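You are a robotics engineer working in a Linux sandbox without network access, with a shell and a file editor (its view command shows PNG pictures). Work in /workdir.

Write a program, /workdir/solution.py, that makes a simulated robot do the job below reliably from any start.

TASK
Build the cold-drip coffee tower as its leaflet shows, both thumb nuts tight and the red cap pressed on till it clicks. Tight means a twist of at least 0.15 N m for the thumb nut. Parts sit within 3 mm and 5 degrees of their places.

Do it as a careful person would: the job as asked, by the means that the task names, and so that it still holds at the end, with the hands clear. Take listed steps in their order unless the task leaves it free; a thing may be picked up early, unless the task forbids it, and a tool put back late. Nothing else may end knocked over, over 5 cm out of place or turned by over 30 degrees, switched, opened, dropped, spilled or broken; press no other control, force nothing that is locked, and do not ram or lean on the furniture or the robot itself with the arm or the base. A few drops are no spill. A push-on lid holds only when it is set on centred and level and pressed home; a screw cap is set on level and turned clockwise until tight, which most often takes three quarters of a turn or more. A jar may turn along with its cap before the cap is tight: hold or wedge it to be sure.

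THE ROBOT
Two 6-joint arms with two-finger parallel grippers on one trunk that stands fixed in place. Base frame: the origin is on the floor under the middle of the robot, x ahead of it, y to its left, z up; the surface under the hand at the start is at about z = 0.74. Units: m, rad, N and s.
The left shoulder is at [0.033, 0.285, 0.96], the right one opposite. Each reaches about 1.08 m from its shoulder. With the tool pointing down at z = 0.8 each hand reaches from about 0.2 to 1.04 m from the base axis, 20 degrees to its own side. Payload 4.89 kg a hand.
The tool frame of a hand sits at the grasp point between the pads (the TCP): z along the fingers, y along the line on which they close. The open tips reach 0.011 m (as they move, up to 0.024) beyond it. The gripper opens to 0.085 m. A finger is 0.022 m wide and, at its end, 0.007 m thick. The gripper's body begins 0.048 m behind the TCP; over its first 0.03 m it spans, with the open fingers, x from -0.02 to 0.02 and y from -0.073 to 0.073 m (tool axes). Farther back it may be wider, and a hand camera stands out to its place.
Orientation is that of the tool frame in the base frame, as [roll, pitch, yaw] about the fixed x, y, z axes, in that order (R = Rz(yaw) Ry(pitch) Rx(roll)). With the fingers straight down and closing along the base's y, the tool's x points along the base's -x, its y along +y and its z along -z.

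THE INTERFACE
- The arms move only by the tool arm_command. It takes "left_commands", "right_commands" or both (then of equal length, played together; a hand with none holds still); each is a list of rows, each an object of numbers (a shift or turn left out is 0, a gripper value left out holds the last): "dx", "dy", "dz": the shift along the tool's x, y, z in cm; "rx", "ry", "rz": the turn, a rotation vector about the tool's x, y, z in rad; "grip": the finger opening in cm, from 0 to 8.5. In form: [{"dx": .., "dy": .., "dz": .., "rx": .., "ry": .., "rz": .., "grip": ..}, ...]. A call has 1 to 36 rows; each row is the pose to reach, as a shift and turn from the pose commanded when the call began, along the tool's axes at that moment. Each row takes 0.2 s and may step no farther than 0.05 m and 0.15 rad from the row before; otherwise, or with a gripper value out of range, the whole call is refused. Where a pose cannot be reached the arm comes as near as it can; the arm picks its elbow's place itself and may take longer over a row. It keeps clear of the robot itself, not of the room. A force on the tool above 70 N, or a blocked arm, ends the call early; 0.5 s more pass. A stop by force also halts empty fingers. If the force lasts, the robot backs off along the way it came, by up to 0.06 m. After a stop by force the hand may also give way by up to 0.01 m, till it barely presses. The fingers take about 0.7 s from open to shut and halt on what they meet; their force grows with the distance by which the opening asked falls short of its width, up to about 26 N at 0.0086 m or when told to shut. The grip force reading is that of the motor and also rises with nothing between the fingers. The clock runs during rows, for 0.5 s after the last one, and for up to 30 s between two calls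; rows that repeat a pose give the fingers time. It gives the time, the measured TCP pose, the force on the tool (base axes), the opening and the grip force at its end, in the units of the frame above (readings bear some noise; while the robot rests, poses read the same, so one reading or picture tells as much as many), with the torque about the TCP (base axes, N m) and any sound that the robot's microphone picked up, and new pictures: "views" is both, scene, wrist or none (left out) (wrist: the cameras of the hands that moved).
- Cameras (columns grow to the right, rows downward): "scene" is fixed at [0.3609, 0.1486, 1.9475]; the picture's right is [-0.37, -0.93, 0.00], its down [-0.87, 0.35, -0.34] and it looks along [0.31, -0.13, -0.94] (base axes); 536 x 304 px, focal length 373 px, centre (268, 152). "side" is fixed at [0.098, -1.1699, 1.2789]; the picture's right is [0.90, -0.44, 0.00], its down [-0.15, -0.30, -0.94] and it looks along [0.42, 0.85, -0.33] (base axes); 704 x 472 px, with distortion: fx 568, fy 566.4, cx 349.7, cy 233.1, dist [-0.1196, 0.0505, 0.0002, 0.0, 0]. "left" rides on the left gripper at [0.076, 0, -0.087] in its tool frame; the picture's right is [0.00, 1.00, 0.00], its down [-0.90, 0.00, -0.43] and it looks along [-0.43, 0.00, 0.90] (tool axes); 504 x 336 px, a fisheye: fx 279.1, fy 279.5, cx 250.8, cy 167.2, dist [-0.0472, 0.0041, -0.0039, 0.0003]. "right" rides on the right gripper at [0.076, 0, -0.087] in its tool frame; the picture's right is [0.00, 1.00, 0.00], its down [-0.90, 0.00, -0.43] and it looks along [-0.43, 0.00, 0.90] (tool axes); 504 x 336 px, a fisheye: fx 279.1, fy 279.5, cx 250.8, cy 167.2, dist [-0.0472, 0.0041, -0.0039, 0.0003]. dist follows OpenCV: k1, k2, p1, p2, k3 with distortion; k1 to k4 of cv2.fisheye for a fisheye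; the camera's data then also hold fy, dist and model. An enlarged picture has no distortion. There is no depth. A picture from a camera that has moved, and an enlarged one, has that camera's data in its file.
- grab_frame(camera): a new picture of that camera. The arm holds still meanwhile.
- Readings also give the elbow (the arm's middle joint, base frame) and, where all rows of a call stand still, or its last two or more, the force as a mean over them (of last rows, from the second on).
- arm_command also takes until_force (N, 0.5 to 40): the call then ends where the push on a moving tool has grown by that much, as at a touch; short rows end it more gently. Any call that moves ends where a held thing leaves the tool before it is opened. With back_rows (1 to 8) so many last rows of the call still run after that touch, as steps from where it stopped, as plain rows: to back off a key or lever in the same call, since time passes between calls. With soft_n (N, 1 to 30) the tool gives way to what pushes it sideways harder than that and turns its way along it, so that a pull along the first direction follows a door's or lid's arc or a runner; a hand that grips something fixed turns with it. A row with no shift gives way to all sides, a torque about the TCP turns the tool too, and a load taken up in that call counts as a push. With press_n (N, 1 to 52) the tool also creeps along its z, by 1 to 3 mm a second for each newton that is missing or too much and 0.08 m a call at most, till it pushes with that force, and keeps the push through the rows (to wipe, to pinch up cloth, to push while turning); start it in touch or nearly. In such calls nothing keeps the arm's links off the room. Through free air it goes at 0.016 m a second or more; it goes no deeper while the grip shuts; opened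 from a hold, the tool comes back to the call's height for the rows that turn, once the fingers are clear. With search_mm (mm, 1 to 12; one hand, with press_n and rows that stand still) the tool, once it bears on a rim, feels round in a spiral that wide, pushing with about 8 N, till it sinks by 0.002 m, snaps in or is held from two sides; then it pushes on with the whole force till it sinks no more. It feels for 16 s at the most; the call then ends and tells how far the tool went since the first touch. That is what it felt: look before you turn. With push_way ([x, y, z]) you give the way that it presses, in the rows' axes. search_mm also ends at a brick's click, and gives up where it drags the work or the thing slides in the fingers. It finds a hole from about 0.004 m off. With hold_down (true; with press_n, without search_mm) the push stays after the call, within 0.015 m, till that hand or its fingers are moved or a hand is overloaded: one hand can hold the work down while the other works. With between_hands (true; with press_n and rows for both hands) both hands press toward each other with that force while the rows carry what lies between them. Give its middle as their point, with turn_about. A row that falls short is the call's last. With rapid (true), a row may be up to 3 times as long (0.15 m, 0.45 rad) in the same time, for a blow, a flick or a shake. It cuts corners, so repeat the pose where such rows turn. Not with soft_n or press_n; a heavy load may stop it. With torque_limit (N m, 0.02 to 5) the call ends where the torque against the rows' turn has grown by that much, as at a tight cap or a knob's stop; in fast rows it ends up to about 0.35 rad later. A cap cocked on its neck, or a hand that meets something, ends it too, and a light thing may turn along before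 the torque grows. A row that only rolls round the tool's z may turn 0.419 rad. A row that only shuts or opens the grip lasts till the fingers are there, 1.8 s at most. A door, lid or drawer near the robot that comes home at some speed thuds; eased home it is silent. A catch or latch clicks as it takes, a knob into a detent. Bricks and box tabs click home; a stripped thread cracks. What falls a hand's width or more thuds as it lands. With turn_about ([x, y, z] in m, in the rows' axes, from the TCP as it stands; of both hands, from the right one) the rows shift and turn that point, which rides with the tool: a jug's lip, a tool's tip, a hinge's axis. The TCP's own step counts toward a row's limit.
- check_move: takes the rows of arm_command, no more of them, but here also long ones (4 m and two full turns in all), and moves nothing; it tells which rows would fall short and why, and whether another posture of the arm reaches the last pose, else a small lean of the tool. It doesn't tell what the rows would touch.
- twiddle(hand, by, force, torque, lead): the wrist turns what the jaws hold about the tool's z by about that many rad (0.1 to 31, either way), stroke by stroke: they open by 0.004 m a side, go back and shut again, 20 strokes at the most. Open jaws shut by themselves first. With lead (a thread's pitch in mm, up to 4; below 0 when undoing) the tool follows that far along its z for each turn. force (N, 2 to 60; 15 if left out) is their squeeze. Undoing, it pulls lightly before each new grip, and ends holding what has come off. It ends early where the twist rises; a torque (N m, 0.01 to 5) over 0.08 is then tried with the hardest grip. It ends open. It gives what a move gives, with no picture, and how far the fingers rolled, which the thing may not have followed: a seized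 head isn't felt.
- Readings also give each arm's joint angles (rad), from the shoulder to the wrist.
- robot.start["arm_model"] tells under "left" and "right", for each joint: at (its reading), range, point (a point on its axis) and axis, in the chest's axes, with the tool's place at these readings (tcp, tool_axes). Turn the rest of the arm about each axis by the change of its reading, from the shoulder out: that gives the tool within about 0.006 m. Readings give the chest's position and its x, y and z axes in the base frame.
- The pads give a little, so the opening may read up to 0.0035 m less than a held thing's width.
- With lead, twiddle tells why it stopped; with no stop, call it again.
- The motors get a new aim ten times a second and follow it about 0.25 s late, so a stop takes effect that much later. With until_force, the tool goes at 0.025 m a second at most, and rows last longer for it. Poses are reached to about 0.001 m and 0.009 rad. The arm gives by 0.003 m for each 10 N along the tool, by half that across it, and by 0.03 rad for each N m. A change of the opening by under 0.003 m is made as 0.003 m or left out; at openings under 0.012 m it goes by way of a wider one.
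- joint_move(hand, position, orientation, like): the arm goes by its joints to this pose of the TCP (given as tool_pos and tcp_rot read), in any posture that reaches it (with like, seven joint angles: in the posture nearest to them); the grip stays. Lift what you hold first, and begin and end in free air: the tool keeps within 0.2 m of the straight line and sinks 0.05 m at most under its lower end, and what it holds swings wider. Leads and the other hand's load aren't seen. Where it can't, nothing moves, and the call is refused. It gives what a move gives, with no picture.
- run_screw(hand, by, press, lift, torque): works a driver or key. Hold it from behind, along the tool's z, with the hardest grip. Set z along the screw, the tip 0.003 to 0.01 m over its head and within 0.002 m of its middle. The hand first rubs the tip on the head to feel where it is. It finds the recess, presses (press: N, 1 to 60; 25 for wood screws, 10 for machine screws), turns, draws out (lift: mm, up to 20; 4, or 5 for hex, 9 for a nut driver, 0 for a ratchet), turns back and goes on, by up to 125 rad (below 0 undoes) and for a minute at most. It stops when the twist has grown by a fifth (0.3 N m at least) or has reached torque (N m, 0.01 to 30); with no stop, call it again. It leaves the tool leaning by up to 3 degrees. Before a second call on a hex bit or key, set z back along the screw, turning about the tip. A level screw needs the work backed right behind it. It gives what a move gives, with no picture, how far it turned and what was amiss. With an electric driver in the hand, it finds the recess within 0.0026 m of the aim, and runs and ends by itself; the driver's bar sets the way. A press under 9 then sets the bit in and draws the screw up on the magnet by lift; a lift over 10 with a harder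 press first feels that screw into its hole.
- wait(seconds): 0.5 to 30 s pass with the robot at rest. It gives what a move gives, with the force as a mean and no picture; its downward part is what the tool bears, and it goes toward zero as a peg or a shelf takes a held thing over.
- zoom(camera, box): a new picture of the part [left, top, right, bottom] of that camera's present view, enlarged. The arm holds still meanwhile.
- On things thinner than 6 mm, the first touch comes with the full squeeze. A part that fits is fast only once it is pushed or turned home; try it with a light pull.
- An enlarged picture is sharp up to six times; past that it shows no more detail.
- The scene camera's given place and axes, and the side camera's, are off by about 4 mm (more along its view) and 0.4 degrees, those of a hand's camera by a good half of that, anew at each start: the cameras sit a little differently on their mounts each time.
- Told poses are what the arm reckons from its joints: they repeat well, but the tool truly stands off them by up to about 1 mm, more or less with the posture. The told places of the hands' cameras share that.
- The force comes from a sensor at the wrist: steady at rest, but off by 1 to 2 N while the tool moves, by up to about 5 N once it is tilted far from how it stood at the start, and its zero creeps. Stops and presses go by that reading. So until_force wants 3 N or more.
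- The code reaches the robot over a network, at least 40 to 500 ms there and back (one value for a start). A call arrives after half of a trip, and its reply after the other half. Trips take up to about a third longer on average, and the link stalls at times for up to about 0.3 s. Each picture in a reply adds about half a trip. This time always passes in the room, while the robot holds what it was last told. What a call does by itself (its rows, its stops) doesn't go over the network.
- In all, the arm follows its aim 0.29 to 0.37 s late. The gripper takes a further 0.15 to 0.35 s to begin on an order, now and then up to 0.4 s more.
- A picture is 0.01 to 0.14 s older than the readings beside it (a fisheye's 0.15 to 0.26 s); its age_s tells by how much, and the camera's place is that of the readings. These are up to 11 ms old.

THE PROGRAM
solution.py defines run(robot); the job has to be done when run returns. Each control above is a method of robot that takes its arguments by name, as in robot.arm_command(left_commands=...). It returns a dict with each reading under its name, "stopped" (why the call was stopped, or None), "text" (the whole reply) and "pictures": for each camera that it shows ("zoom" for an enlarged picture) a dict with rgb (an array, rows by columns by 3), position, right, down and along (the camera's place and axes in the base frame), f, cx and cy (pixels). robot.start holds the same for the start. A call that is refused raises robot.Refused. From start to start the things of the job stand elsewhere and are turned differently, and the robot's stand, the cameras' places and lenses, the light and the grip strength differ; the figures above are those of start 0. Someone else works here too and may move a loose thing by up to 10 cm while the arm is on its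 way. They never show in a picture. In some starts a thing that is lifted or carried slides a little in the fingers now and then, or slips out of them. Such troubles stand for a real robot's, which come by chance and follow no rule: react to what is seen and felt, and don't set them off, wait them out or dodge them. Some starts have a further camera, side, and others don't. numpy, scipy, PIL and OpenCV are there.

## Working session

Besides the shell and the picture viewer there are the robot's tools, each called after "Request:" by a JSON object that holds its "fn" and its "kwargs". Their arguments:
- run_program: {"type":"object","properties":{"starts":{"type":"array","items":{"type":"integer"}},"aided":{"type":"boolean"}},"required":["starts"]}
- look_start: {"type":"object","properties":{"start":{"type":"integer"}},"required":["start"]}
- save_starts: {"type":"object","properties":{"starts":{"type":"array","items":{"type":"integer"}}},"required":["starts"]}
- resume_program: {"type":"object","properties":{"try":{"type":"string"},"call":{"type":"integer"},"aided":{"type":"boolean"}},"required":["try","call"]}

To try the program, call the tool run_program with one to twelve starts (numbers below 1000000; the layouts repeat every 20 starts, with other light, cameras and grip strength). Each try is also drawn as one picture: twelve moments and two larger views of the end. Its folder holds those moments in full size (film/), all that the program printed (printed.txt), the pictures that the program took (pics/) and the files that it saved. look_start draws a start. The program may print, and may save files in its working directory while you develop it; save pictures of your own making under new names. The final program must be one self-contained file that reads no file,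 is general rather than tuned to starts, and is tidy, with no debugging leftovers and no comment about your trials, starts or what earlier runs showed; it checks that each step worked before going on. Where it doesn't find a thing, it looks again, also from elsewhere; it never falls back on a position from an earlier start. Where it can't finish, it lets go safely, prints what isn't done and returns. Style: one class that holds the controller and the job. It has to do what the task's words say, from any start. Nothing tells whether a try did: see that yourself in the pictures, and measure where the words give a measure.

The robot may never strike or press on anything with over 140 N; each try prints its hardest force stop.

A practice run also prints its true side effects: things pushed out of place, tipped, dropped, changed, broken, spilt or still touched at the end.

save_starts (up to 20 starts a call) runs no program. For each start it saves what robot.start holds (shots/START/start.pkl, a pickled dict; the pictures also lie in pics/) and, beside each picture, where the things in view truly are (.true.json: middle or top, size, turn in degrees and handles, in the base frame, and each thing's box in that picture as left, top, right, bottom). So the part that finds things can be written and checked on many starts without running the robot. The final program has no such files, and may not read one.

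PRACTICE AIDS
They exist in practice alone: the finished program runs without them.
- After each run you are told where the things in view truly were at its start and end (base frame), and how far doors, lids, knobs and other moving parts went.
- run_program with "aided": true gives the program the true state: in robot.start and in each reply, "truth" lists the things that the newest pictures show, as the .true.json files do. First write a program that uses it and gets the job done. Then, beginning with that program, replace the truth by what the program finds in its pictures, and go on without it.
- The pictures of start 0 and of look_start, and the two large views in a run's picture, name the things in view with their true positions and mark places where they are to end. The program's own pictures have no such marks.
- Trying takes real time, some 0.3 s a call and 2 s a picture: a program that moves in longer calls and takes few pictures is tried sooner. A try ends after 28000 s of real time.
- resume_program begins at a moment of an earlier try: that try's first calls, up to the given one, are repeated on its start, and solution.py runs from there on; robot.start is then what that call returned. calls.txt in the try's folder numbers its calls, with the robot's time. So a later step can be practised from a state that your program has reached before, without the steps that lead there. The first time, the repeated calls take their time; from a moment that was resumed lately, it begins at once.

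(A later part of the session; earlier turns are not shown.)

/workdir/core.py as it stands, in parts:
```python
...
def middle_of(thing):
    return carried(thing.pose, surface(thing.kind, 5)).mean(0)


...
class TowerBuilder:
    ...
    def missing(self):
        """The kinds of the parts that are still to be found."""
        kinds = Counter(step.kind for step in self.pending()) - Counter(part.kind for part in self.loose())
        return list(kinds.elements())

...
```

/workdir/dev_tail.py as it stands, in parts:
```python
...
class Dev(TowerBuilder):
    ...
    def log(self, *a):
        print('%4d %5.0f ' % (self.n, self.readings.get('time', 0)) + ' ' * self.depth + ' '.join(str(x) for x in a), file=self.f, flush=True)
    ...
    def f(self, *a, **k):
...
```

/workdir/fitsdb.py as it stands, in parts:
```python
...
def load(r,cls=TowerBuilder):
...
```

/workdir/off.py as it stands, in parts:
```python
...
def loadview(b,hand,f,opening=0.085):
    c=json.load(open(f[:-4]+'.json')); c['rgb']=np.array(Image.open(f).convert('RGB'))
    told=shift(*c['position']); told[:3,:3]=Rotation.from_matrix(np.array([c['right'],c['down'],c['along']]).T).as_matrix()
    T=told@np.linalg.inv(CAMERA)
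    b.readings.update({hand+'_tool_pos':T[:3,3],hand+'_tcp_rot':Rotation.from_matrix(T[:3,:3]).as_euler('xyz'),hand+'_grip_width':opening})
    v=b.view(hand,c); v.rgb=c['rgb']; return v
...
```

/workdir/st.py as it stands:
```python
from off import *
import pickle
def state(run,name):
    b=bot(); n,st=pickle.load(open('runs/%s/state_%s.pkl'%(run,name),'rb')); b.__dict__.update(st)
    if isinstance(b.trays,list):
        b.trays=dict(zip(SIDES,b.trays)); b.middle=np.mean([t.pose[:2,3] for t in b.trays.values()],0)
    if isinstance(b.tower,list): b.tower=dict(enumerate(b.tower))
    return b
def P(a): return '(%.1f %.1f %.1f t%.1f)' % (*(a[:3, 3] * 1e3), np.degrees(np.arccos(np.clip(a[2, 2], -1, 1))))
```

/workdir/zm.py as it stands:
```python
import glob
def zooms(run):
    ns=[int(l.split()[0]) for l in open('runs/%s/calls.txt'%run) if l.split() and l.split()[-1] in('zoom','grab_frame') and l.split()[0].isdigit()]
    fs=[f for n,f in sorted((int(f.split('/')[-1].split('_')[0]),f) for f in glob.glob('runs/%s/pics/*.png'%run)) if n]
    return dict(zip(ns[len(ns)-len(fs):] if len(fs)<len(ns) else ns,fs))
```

View /workdir/pics/a.png

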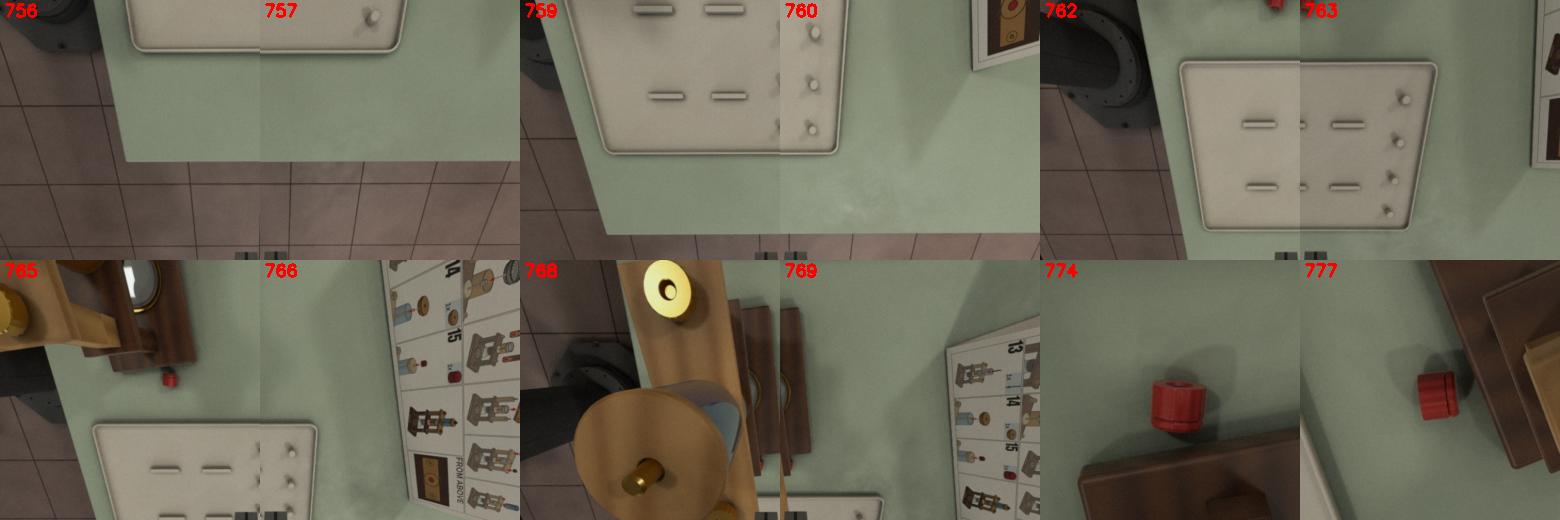

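```bash
cd /workdir && for r in runs/02[0124]_*; do echo "== $r $(ls $r/calls.txt 2>/dev/null | wc -l)"; grep -h "TROUBLE\|search ->\|TRUTH" $r/log.txt | awk '/TROUBLE/{t=$1" "$4" "$5" "$6" "$7; n=0} /TRUTH/{tr=$0} /search ->/{sub(/.*TRUTH/,"",tr); print t" | "$0" | "tr}' | sed -e 's/  */ /g; s/array//g; s/search -> //' | awk '{k=$0; if (c++<9) print}' | cut -c1-210; done 2>/dev/null | head -120
```

```text
== runs/020_start23 1
== runs/020_start25 1
== runs/020_start26 1
== runs/020_start29 1
83 it slipped out of | 99 173 [('carafe', '(798.0 535.9 743.7 t0.3)')] cpu 9 | 
== runs/021_start24 1
110 it slipped out of | 126 221 [('carafe', '(1037.4 243.8 822.8 t171.7)')] cpu 11 | 
128 it is not where | 144 272 [('carafe', '(882.3 487.9 743.4 t0.0)')] cpu 12 | 
356 it slipped out of | 372 628 [('upper post', '(891.8 -255.3 745.4 t0.3)'), ('upper post', '(892.2 -316.0 744.3 t0.1)')] cpu 8 | 
409 it slipped out of | 425 713 [('upper post', '(891.5 -255.5 744.6 t0.1)')] cpu 7 | 
539 it slipped out of | 555 1074 [('nut', '(651.1 -139.3 741.8 t4.9)')] cpu 6 | 
659 it is not where | 675 1414 [('lid', '(743.4 -4.5 785.5 t77.6)')] cpu 6 | 
679 it is not where | 696 1457 [('lid', '(750.0 -0.7 768.6 t76.2)')] cpu 6 | 
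699 it is not where | 716 1497 [('lid', '(739.5 -25.5 782.0 t76.6)')] cpu 6 | 
720 it is not where | 737 1540 [('lid', '(718.8 -87.6 783.0 t76.7)')] cpu 6 | 
== runs/021_start25 1
446 it slipped out of | 462 840 [('pale shelf', '(652.1 140.4 740.3 t0.0)')] cpu 8 | 
== runs/021_start28 1
322 it is out of | 338 642 [('dark shelf', '(745.5 9.8 762.9 t0.1)')] cpu 5 | 
338 it is out of | 353 668 [('dark shelf', '(745.4 10.0 763.5 t0.1)')] cpu 5 | 
353 it is out of | 368 694 [('dark shelf', '(745.4 9.9 763.4 t0.1)')] cpu 5 | 
368 it is out of | 383 720 [('dark shelf', '(745.5 10.0 763.4 t0.1)')] cpu 5 | 
== runs/021_start32 1
== runs/021_start35 1
554 it is out of | 571 1229 [('cap', '(680.4 -263.4 743.6 t0.0)')] cpu 4 | 
571 it is out of | 588 1252 [('cap', '(680.1 -263.4 743.3 t0.0)')] cpu 4 | 
588 it is out of | 605 1274 [('cap', '(680.0 -263.9 741.8 t0.0)')] cpu 4 | 
605 it is out of | 622 1297 [('cap', '(680.1 -263.4 743.8 t0.0)')] cpu 4 | 
622 it is out of | 639 1320 [('cap', '(680.3 -263.5 742.9 t0.0)')] cpu 4 | 
639 it is out of | 656 1342 [('cap', '(680.1 -263.3 743.3 t0.0)')] cpu 4 | 
656 it is out of | 673 1365 [('cap', '(680.3 -264.0 741.4 t0.0)')] cpu 4 | 
== runs/021_start36 1
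== runs/022_start21 1
== runs/022_start25 1
334 it slipped out of | 356 686 [('pale shelf', '(719.6 -164.1 751.8 t0.2)')] cpu 9 | [([0.719, -0.165, 0.758], 0)]
444 it slipped out of | 465 1056 [('nut', '(625.0 -274.8 739.7 t0.2)')] cpu 9 | [([0.667, 0.167, 1.002], 0)]
== runs/022_start27 1
291 it is not where | 327 709 [('upper post', '(963.7 -63.0 766.6 t93.5)')] cpu 39 | [([0.621, 0.093, 0.944], 2), ([0.591, -0.05, 0.824], 0)]
327 it is out of | 352 764 [('upper post', '(990.9 -160.5 768.8 t91.5)')] cpu 9 | [([0.621, 0.093, 0.944], 2), ([0.591, -0.05, 0.824], 0)]
352 it is out of | 377 820 [('upper post', '(990.6 -160.9 770.1 t90.9)')] cpu 10 | [([0.621, 0.093, 0.944], 2), ([0.591, -0.05, 0.824], 0)]
377 it is out of | 398 864 [('upper post', '(963.8 -63.9 769.7 t91.4)')] cpu 9 | [([0.621, 0.093, 0.944], 2), ([0.591, -0.05, 0.824], 0)]
398 it is out of | 419 908 [('upper post', '(964.1 -74.6 774.3 t91.6)')] cpu 9 | [([0.621, 0.093, 0.944], 2), ([0.591, -0.05, 0.824], 0)]
419 it is out of | 440 952 [('upper post', '(963.2 -63.9 768.9 t95.5)')] cpu 9 | [([0.621, 0.093, 0.944], 2), ([0.591, -0.05, 0.824], 0)]
440 it is out of | 461 996 [('upper post', '(990.6 -160.9 767.6 t91.3)')] cpu 9 | [([0.621, 0.093, 0.944], 2), ([0.591, -0.05, 0.824], 0)]
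461 it is out of | 482 1040 [('upper post', '(963.8 -63.9 769.9 t91.7)')] cpu 8 | [([0.621, 0.093, 0.944], 2), ([0.591, -0.05, 0.824], 0)]
482 it is out of | 503 1083 [('upper post', '(963.7 -63.4 766.9 t92.2)')] cpu 8 | [([0.621, 0.093, 0.944], 2), ([0.591, -0.05, 0.824], 0)]
== runs/022_start28 1
207 it is not where | 228 459 [('filter', '(623.3 432.4 745.2 t0.1)')] cpu 11 | [([0.623, 0.432, 0.773], 0)]
== runs/022_start32 1
== runs/022_start33 1
89 it is not where | 109 218 [('collar', '(592.1 371.8 744.8 t0.2)')] cpu 12 | [([0.592, 0.372, 0.753], 0)]
== runs/022_start35 1
529 it is not where | 549 1288 [('valve', '(751.3 143.4 753.1 t93.9)')] cpu 12 | [([0.807, 0.177, 0.749], 94)]
641 it is not where | 662 1516 [('valve', '(840.8 193.2 753.9 t94.0)')] cpu 12 | [([0.905, 0.184, 0.749], 94)]
== runs/022_start44 1
161 it slipped out of | 182 375 [('lower post', '(922.3 -133.5 767.4 t97.4)')] cpu 11 | [([0.983, -0.1, 0.758], 97), ([0.708, 0.125, 0.833], 0)]
182 it is out of | 203 423 [('lower post', '(922.4 -133.5 767.7 t97.7)')] cpu 10 | [([0.983, -0.1, 0.758], 97), ([0.708, 0.125, 0.833], 0)]
203 it is out of | 224 471 [('lower post', '(922.5 -133.4 767.4 t97.6)')] cpu 10 | [([0.983, -0.1, 0.758], 97), ([0.708, 0.125, 0.833], 0)]
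224 it is out of | 245 519 [('lower post', '(922.5 -133.6 767.7 t97.7)')] cpu 10 | [([0.983, -0.1, 0.758], 97), ([0.708, 0.125, 0.833], 0)]
245 it is out of | 266 567 [('lower post', '(922.5 -133.5 766.8 t97.3)')] cpu 11 | [([0.983, -0.1, 0.758], 97), ([0.708, 0.125, 0.833], 0)]
266 it is out of | 287 616 [('lower post', '(922.5 -133.6 767.2 t97.5)')] cpu 11 | [([0.983, -0.1, 0.758], 97), ([0.708, 0.125, 0.833], 0)]
287 it is out of | 308 665 [('lower post', '(922.3 -133.5 767.3 t97.4)')] cpu 10 | [([0.983, -0.1, 0.758], 97), ([0.708, 0.125, 0.833], 0)]
308 it is out of | 329 714 [('lower post', '(922.4 -133.5 767.4 t97.6)')] cpu 11 | [([0.983, -0.1, 0.758], 97), ([0.708, 0.125, 0.833], 0)]
329 it is out of | 350 761 [('lower post', '(922.6 -133.5 766.7 t97.5)')] cpu 11 | [([0.983, -0.1, 0.758], 97), ([0.708, 0.125, 0.833], 0)]
== runs/024_start40 1
196 test drop ['place', 'sight', | 217 372 [('amber glass', '(818.0 490.4 772.9 t90.0)')] cpu 30 | [([0.778, 0.508, 0.772], 90)]
271 test drop ['place', 'sight', | 293 598 [('filter', '(675.8 248.7 741.6 t0.1)')] cpu 19 | [([0.676, 0.248, 0.769], 0)]
376 test drop ['place', 'sight', | 397 909 [('upper post', '(740.5 -208.0 756.3 t89.8)')] cpu 12 | [([0.608, 0.18, 0.943], 0), ([0.751, -0.147, 0.756], 90)]
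582 it slipped out of | 604 1657 [('valve', '(724.7 320.6 745.3 t0.1)')] cpu 14 | [([0.725, 0.32, 0.809], 0)]
640 test drop ['place', 'sight', | 662 1772 [('lid', '(616.4 316.4 745.0 t0.5)')] cpu 16 | [([0.617, 0.316, 0.753], 0)]
697 test drop ['place', 'sight', | 718 1893 [('cap', '(760.9 -405.7 751.7 t95.4)')] cpu 9 | []
753 it slipped out of | 838 2195 [] cpu 81 | []
838 it is not to | 885 2324 [('cap', '(652.0 -18.6 764.1 t89.9)')] cpu 31 | []
893 it is not where | 967 2523 [] cpu 79 | []
== runs/024_start41 1
== runs/024_start42 1
== runs/024_start43 1
102 test drop ['place', 'sight', | 125 249 [('carafe', '(818.8 96.7 740.9 t0.5)')] cpu 14 | [([0.819, 0.097, 0.78], 0)]
214 test drop ['place', 'sight', | 236 475 [('lower post', '(868.1 -204.7 756.4 t89.9)')] cpu 12 | [([0.869, -0.276, 0.756], 90), ([0.703, 0.074, 0.833], 0)]
365 test drop ['place', 'sight', | 386 1013 [('amber glass', '(884.3 125.3 768.0 t89.6)')] cpu 44 | [([0.884, 0.082, 0.768], 90)]
425 test drop ['place', 'sight', | 446 1138 [('filter', '(783.6 331.3 769.0 t108.7)')] cpu 10 | [([0.766, 0.353, 0.759], 109)]
509 test drop ['place', 'sight', | 534 1357 [('spreader', '(714.1 401.1 745.1 t0.1)')] cpu 25 | [([0.715, 0.402, 0.754], 0)]
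569 test drop ['place', 'sight', | 591 1498 [('upper post', '(892.1 -350.4 744.1 t0.0)'), ('upper post', '(813.3 -325.4 771.0 t98.7)')] cpu 12 | [([0.891, -0.35, 0.805], 0), ([0.797, -0.385, 0.762], 98)]
651 test drop ['place', 'sight', | 672 1661 [('pale shelf', '(716.9 -251.6 752.2 t1.2)')] cpu 9 | [([0.716, -0.252, 0.758], 1)]
888 test drop ['place', 'sight', | 912 2437 [('cap', '(723.6 -401.2 744.5 t0.8)')] cpu 10 | []
== runs/024_start45 1
102 test drop ['place', 'sight', | 178 371 [] cpu 107 | [([0.722, 0.367, 0.777], 101)]
178 it is not to | 248 620 [] cpu 100 | [([0.722, 0.367, 0.777], 101)]
248 it is not to | 328 901 [] cpu 115 | [([0.722, 0.367, 0.777], 101)]
328 it is not to | 398 1114 [] cpu 83 | [([0.722, 0.367, 0.777], 101)]
398 it is not to | 468 1322 [] cpu 84 | [([0.722, 0.367, 0.777], 101)]
468 it is not to | 538 1553 [] cpu 90 | [([0.722, 0.367, 0.777], 101)]
538 it is not to | 618 1802 [] cpu 91 | [([0.722, 0.367, 0.777], 101)]
618 it is not to | 694 2042 [] cpu 86 | [([0.722, 0.367, 0.777], 101)]
694 it is not to | 770 2280 [] cpu 89 | [([0.722, 0.367, 0.777], 101)]
== runs/024_start46 1
== runs/024_start47 0
74 test drop ['place', 'sight', | 155 312 [] cpu 136 | [([0.661, 0.146, 0.78], 78)]
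155 it is not to | 228 563 [] cpu 109 | [([0.661, 0.146, 0.78], 78)]
== runs/024_start48 0
74 test drop ['place', 'sight', | 138 317 [] cpu 106 | [([0.732, 0.259, 0.775], 87)]
138 it is not to | 202 514 [] cpu 102 | [([0.732, 0.259, 0.775], 87)]
== runs/024_start49 1
151 test drop ['place', 'sight', | 172 305 [('lower post', '(816.9 -51.2 755.5 t89.7)')] cpu 13 | [([0.815, -0.122, 0.756], 90), ([0.622, 0.181, 0.833], 0)]
234 it is not where | 256 571 [('dark shelf', '(751.3 -214.8 752.7 t0.4)')] cpu 12 | [([0.753, -0.215, 0.758], 1)]
294 test drop ['place', 'sight', | 358 853 [] cpu 107 | [([0.856, 0.451, 0.779], 60)]
358 it is not to | 422 1023 [] cpu 70 | [([0.856, 0.451, 0.779], 60)]
422 it is not to | 486 1191 [] cpu 68 | [([0.856, 0.451, 0.779], 60)]
486 it is not to | 550 1368 [] cpu 74 | [([0.856, 0.451, 0.779], 60)]
550 it is not to | 614 1551 [] cpu 79 | [([0.856, 0.451, 0.779], 60)]
614 it is not to | 678 1729 [] cpu 77 | [([0.856, 0.451, 0.779], 60)]
678 it is not to | 742 1904 [] cpu 80 | [([0.856, 0.451, 0.779], 60)]
== runs/024_start50 0
74 test drop ['place', 'sight', | 152 357 [] cpu 106 | [([0.852, 0.104, 0.773], 90)]
152 it is not to | 174 452 [('carafe', '(811.8 101.5 772.4 t89.5)')] cpu 15 | [([0.852, 0.104, 0.773], 90)]
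== runs/024_start51 0
97 test drop ['place', 'sight', | 165 373 [('collar', '(693.1 112.1 758.1 t61.4)')] cpu 80 | [([0.698, 0.119, 0.762], 61)]
177 it slipped out of | 198 520 [('collar', '(690.9 113.7 757.8 t60.0)')] cpu 17 | [([0.694, 0.121, 0.762], 60)]
== runs/024_start52 1
85 test drop ['place', 'sight', | 106 211 [('carafe', '(885.0 540.7 743.9 t0.2)')] cpu 14 | [([0.884, 0.54, 0.784], 0)]
```

```bash
cd /workdir && cat runs/024_start47/pics/005_zoom.json; echo; python - <<'EOF'
import json,glob
fs=sorted((int(f.split('/')[-1].split('_')[0]),f) for f in glob.glob('runs/024_start47/pics/*_zoom.json'))
print([(n,round(json.load(open(f))['f'])) for n,f in fs][:70])
EOF
grep -n "find_tray" runs/024_start47/log.txt | head -5; ls runs/024_start{47,48,50,51}/state*; cat runs/024_start40/pics/*true.json 2>/dev/null | head -c 300; python - <<'EOF'
import json
print(json.dumps(json.load(open(sorted(__import__('glob').glob('/workdir/shots/0/pics/*scene.true.json'))[0])))[:700])
EOF
```

```text
[(8, 492), (9, 487), (11, 492), (12, 487), (15, 492), (16, 487), (18, 492), (19, 487), (22, 492), (23, 487), (27, 492), (28, 487), (30, 492), (31, 487), (34, 492), (35, 487), (37, 492), (38, 487), (41, 492), (42, 487), (46, 551), (49, 380), (52, 385), (56, 372), (66, 526), (69, 351), (72, 352), (76, 402), (81, 918), (84, 822), (88, 694), (90, 694), (97, 492), (98, 487), (100, 492), (101, 487), (103, 492), (104, 487), (106, 492), (107, 487), (110, 492), (111, 487), (114, 1013), (117, 1086), (120, 1054), (122, 1131), (127, 492), (128, 487), (130, 492), (131, 487), (133, 492), (134, 487), (137, 492), (138, 487), (140, 492), (141, 487), (145, 1048), (148, 1134), (153, 492), (154, 487), (156, 492), (157, 487), (159, 492), (160, 487), (163, 492), (164, 487), (166, 492), (167, 487), (170, 492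), (171, 487)]
4:  62   100  find_tray -> ('(620.1 365.3 740.0 t0.0)', 0) 
5:  62   100  find_tray -> ('(618.5 -263.9 740.0 t0.0)', 0) 
44:  90   169  find_tray -> ('(620.1 365.2 740.0 t0.0)', 0) 
64: 116   223  find_tray -> ('(618.6 -263.8 740.0 t0.0)', 0) 
90: 139   285  find_tray -> ('(620.1 365.2 740.1 t0.0)', 0) 
runs/024_start47/state_00.pkl
runs/024_start47/state_01.pkl
runs/024_start47/state_01_1.pkl
runs/024_start47/state_01_2.pkl
runs/024_start47/state_01_3.pkl
runs/024_start48/state_00.pkl
runs/024_start48/state_01.pkl
runs/024_start48/state_01_1.pkl
runs/024_start48/state_01_2.pkl
runs/024_start48/state_01_3.pkl
runs/024_start50/state_00.pkl
runs/024_start50/state_01.pkl
runs/024_start50/state_01_1.pkl
runs/024_start50/state_01_2.pkl
runs/024_start50/state_01_3.pkl
runs/024_start51/state_00.pkl
runs/024_start51/state_01.pkl
runs/024_start51/state_02.pkl
runs/024_start51/state_02_1.pkl
runs/024_start51/state_02_2.pkl
runs/024_start51/state_02_3.pkl
{"time_s": 0.0, "things": [{"name": "drip tower base", "centre": [0.616, 0.105, 0.763], "size": [0.21, 0.124, 0.046], "yaw": -84.0, "tilt": 0, "foot_top_z": [0.74, 0.786], "box": [233, 172, 290, 230]}, {"name": "small carafe", "centre": [0.784, 0.509, 0.784], "size": [0.066, 0.066, 0.08], "yaw": 71.0, "tilt": 0, "foot_top_z": [0.744, 0.824], "box": [102, 187, 129, 210]}, {"name": "drip collar", "centre": [0.56, 0.345, 0.753], "size": [0.05, 0.05, 0.019], "yaw": -90.0, "tilt": 0, "foot_top_z": [0.744, 0.763], "box": [178, 239, 195, 249]}, {"name": "lower post", "centre": [0.79, -0.13, 0.815], "size": [0.024, 0.024, 0.142], "yaw": -90.0, "tilt": 0, "foot_top_z": [0.744, 0.886], "box": [294, 11cat: runs/024_start47/pics/005_zoom.json: No such file or directory
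```

```bash
cd /workdir && cat > cases.py <<'EOF'
"""drop cases: state before a search, its first survey, the truth"""
from st import *
from zm import zooms
import glob,re,os
def groups(run):
    fs=[f for n,f in sorted((int(f.split('/')[-1].split('_')[0]),f) for f in glob.glob('runs/%s/pics/*_zoom.png'%run))]
    cs=[json.load(open(f[:-4]+'.json')) for f in fs]; f0=(cs[0]['f'],cs[1]['f']); out=[]; i=0
    while i+10<=len(fs):
        if all(abs(cs[i+k]['f']-f0[k%2])<1.5 for k in range(10)): out.append((fs[i:i+10],'left' if cs[i]['position'][1]>0 else 'right',fs[i+10:i+13])); i+=10
        else: i+=1
    return out
def collect(run,extra={}):
    lines=open('runs/%s/log.txt'%run).read().split('\n'); G=groups(run); g=-1; out=[]; seen=set(); Z=zooms(run) if os.path.exists('runs/%s/calls.txt'%run) else None
    for i,l in enumerate(lines):
        m=re.match(r'\s*(\d+)\s+\d+ === STEP (\d+) (.*) (\d+)$',l)
        if m: n,step,kind,tried=int(m[1]),int(m[2]),m[3],int(m[4]); fresh=True
        if 'find_tray ->' in l: g+=1
        if ' find -> ' in l and step and fresh:
            fresh=False
            if Z: first=next(f for c,f in Z.items() if c>n); gi=next((k for k,x in enumerate(G) if int(x[0][0].split('/')[-1][:-9])>=int(first.split('/')[-1][:-9])),None)
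            else: gi=g
            tr=next((x for x in lines[i:] if 'TRUTH' in x),'')
            T=[(np.array(eval(a)),int(t)) for a,t in re.findall(r'\((\[[^\]]*\]), (\d+)\)',tr)]
            name='%02d'%step+('_%d'%tried if tried else ''); b=state(run,name)
            T=[t for t in T if not any(o.kind==kind and np.linalg.norm(middle_of(o)-t[0])<.02 for o in b.things)]
            if (run,n) in extra: T=[(np.array(extra[run,n][:3]),extra[run,n][3])]
            if T and gi is not None and gi<len(G) and kind in b.missing():
                key=(kind,tuple(np.round(T[0][0],2)))
                if key not in seen: seen.add(key); out.append(dict(run=run,state=name,n=n,kind=kind,files=G[gi][0],hand=G[gi][1],close=G[gi][2],centre=T[0][0],tilt=T[0][1]))
    return out
EXTRA={('024_start40',697):(.762,-.414,.751,90),('024_start40',753):(.648,-.02,.751,90),('024_start43',888):(.7236,-.401,.753,0),('022_start25',444):(.625,-.275,.752,180)}
def setup(c):
    b=state(c['run'],c['state']); return b,[loadview(b,c['hand'],f) for f in c['files']]
if __name__=='__main__':
    old=pickle.load(open('cases.pkl','rb')) if os.path.exists('cases.pkl') else []
    old=[c for c in old if c['run'] not in sys.argv[1:]]
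    C=old+[c for r in sys.argv[1:] for c in collect(r,EXTRA)]; pickle.dump(C,open('cases.pkl','wb'))
    for i,c in enumerate(C): print(i,c['run'],c['n'],c['kind'],c['hand'],c['centre'],c['tilt'])
EOF
python cases.py 022_start25 022_start35 022_start44 024_start{40,43,45,47,48,49,50,51,52}
```

```text
0 022_start25 334 pale shelf right [ 0.72 -0.17  0.76] 0
1 022_start25 444 nut right [ 0.62 -0.28  0.75] 180
2 022_start35 529 valve left [0.81 0.18 0.75] 94
3 022_start35 641 valve left [0.91 0.18 0.75] 94
4 022_start44 161 lower post right [ 0.98 -0.1   0.76] 97
5 024_start40 196 amber glass left [0.78 0.51 0.77] 90
6 024_start40 271 filter left [0.68 0.25 0.77] 0
7 024_start40 376 upper post right [ 0.75 -0.15  0.76] 90
8 024_start40 582 valve left [0.72 0.32 0.81] 0
9 024_start40 640 lid left [0.62 0.32 0.75] 0
10 024_start40 697 cap right [ 0.76 -0.41  0.75] 90
11 024_start40 753 cap right [ 0.65 -0.02  0.75] 90
12 024_start43 102 carafe right [0.82 0.1  0.78] 0
13 024_start43 214 lower post right [ 0.87 -0.28  0.76] 90
14 024_start43 365 amber glass left [0.88 0.08 0.77] 90
15 024_start43 425 filter left [0.77 0.35 0.76] 109
16 024_start43 509 spreader left [0.71 0.4  0.75] 0
17 024_start43 569 upper post right [ 0.8  -0.39  0.76] 98
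18 024_start43 651 pale shelf right [ 0.72 -0.25  0.76] 1
19 024_start43 888 cap right [ 0.72 -0.4   0.75] 0
20 024_start45 102 carafe left [0.72 0.37 0.78] 101
21 024_start47 74 carafe left [0.66 0.15 0.78] 78
22 024_start48 74 carafe left [0.73 0.26 0.78] 87
23 024_start49 151 lower post right [ 0.81 -0.12  0.76] 90
24 024_start49 234 dark shelf right [ 0.75 -0.21  0.76] 1
25 024_start49 294 amber glass left [0.86 0.45 0.78] 60
26 024_start50 74 carafe right [0.85 0.1  0.77] 90
27 024_start50 207 carafe right [0.82 0.07 0.77] 90
28 024_start51 97 collar right [0.7  0.12 0.76] 61
29 024_start51 177 collar left [0.69 0.12 0.76] 60
30 024_start51 213 collar left [0.73 0.05 0.76] 55
31 024_start52 85 carafe left [0.88 0.54 0.78] 0
32 024_start52 141 collar right [ 0.85 -0.02  0.76] 26
33 024_start52 269 dark shelf right [0.6  0.09 0.01] 0
```

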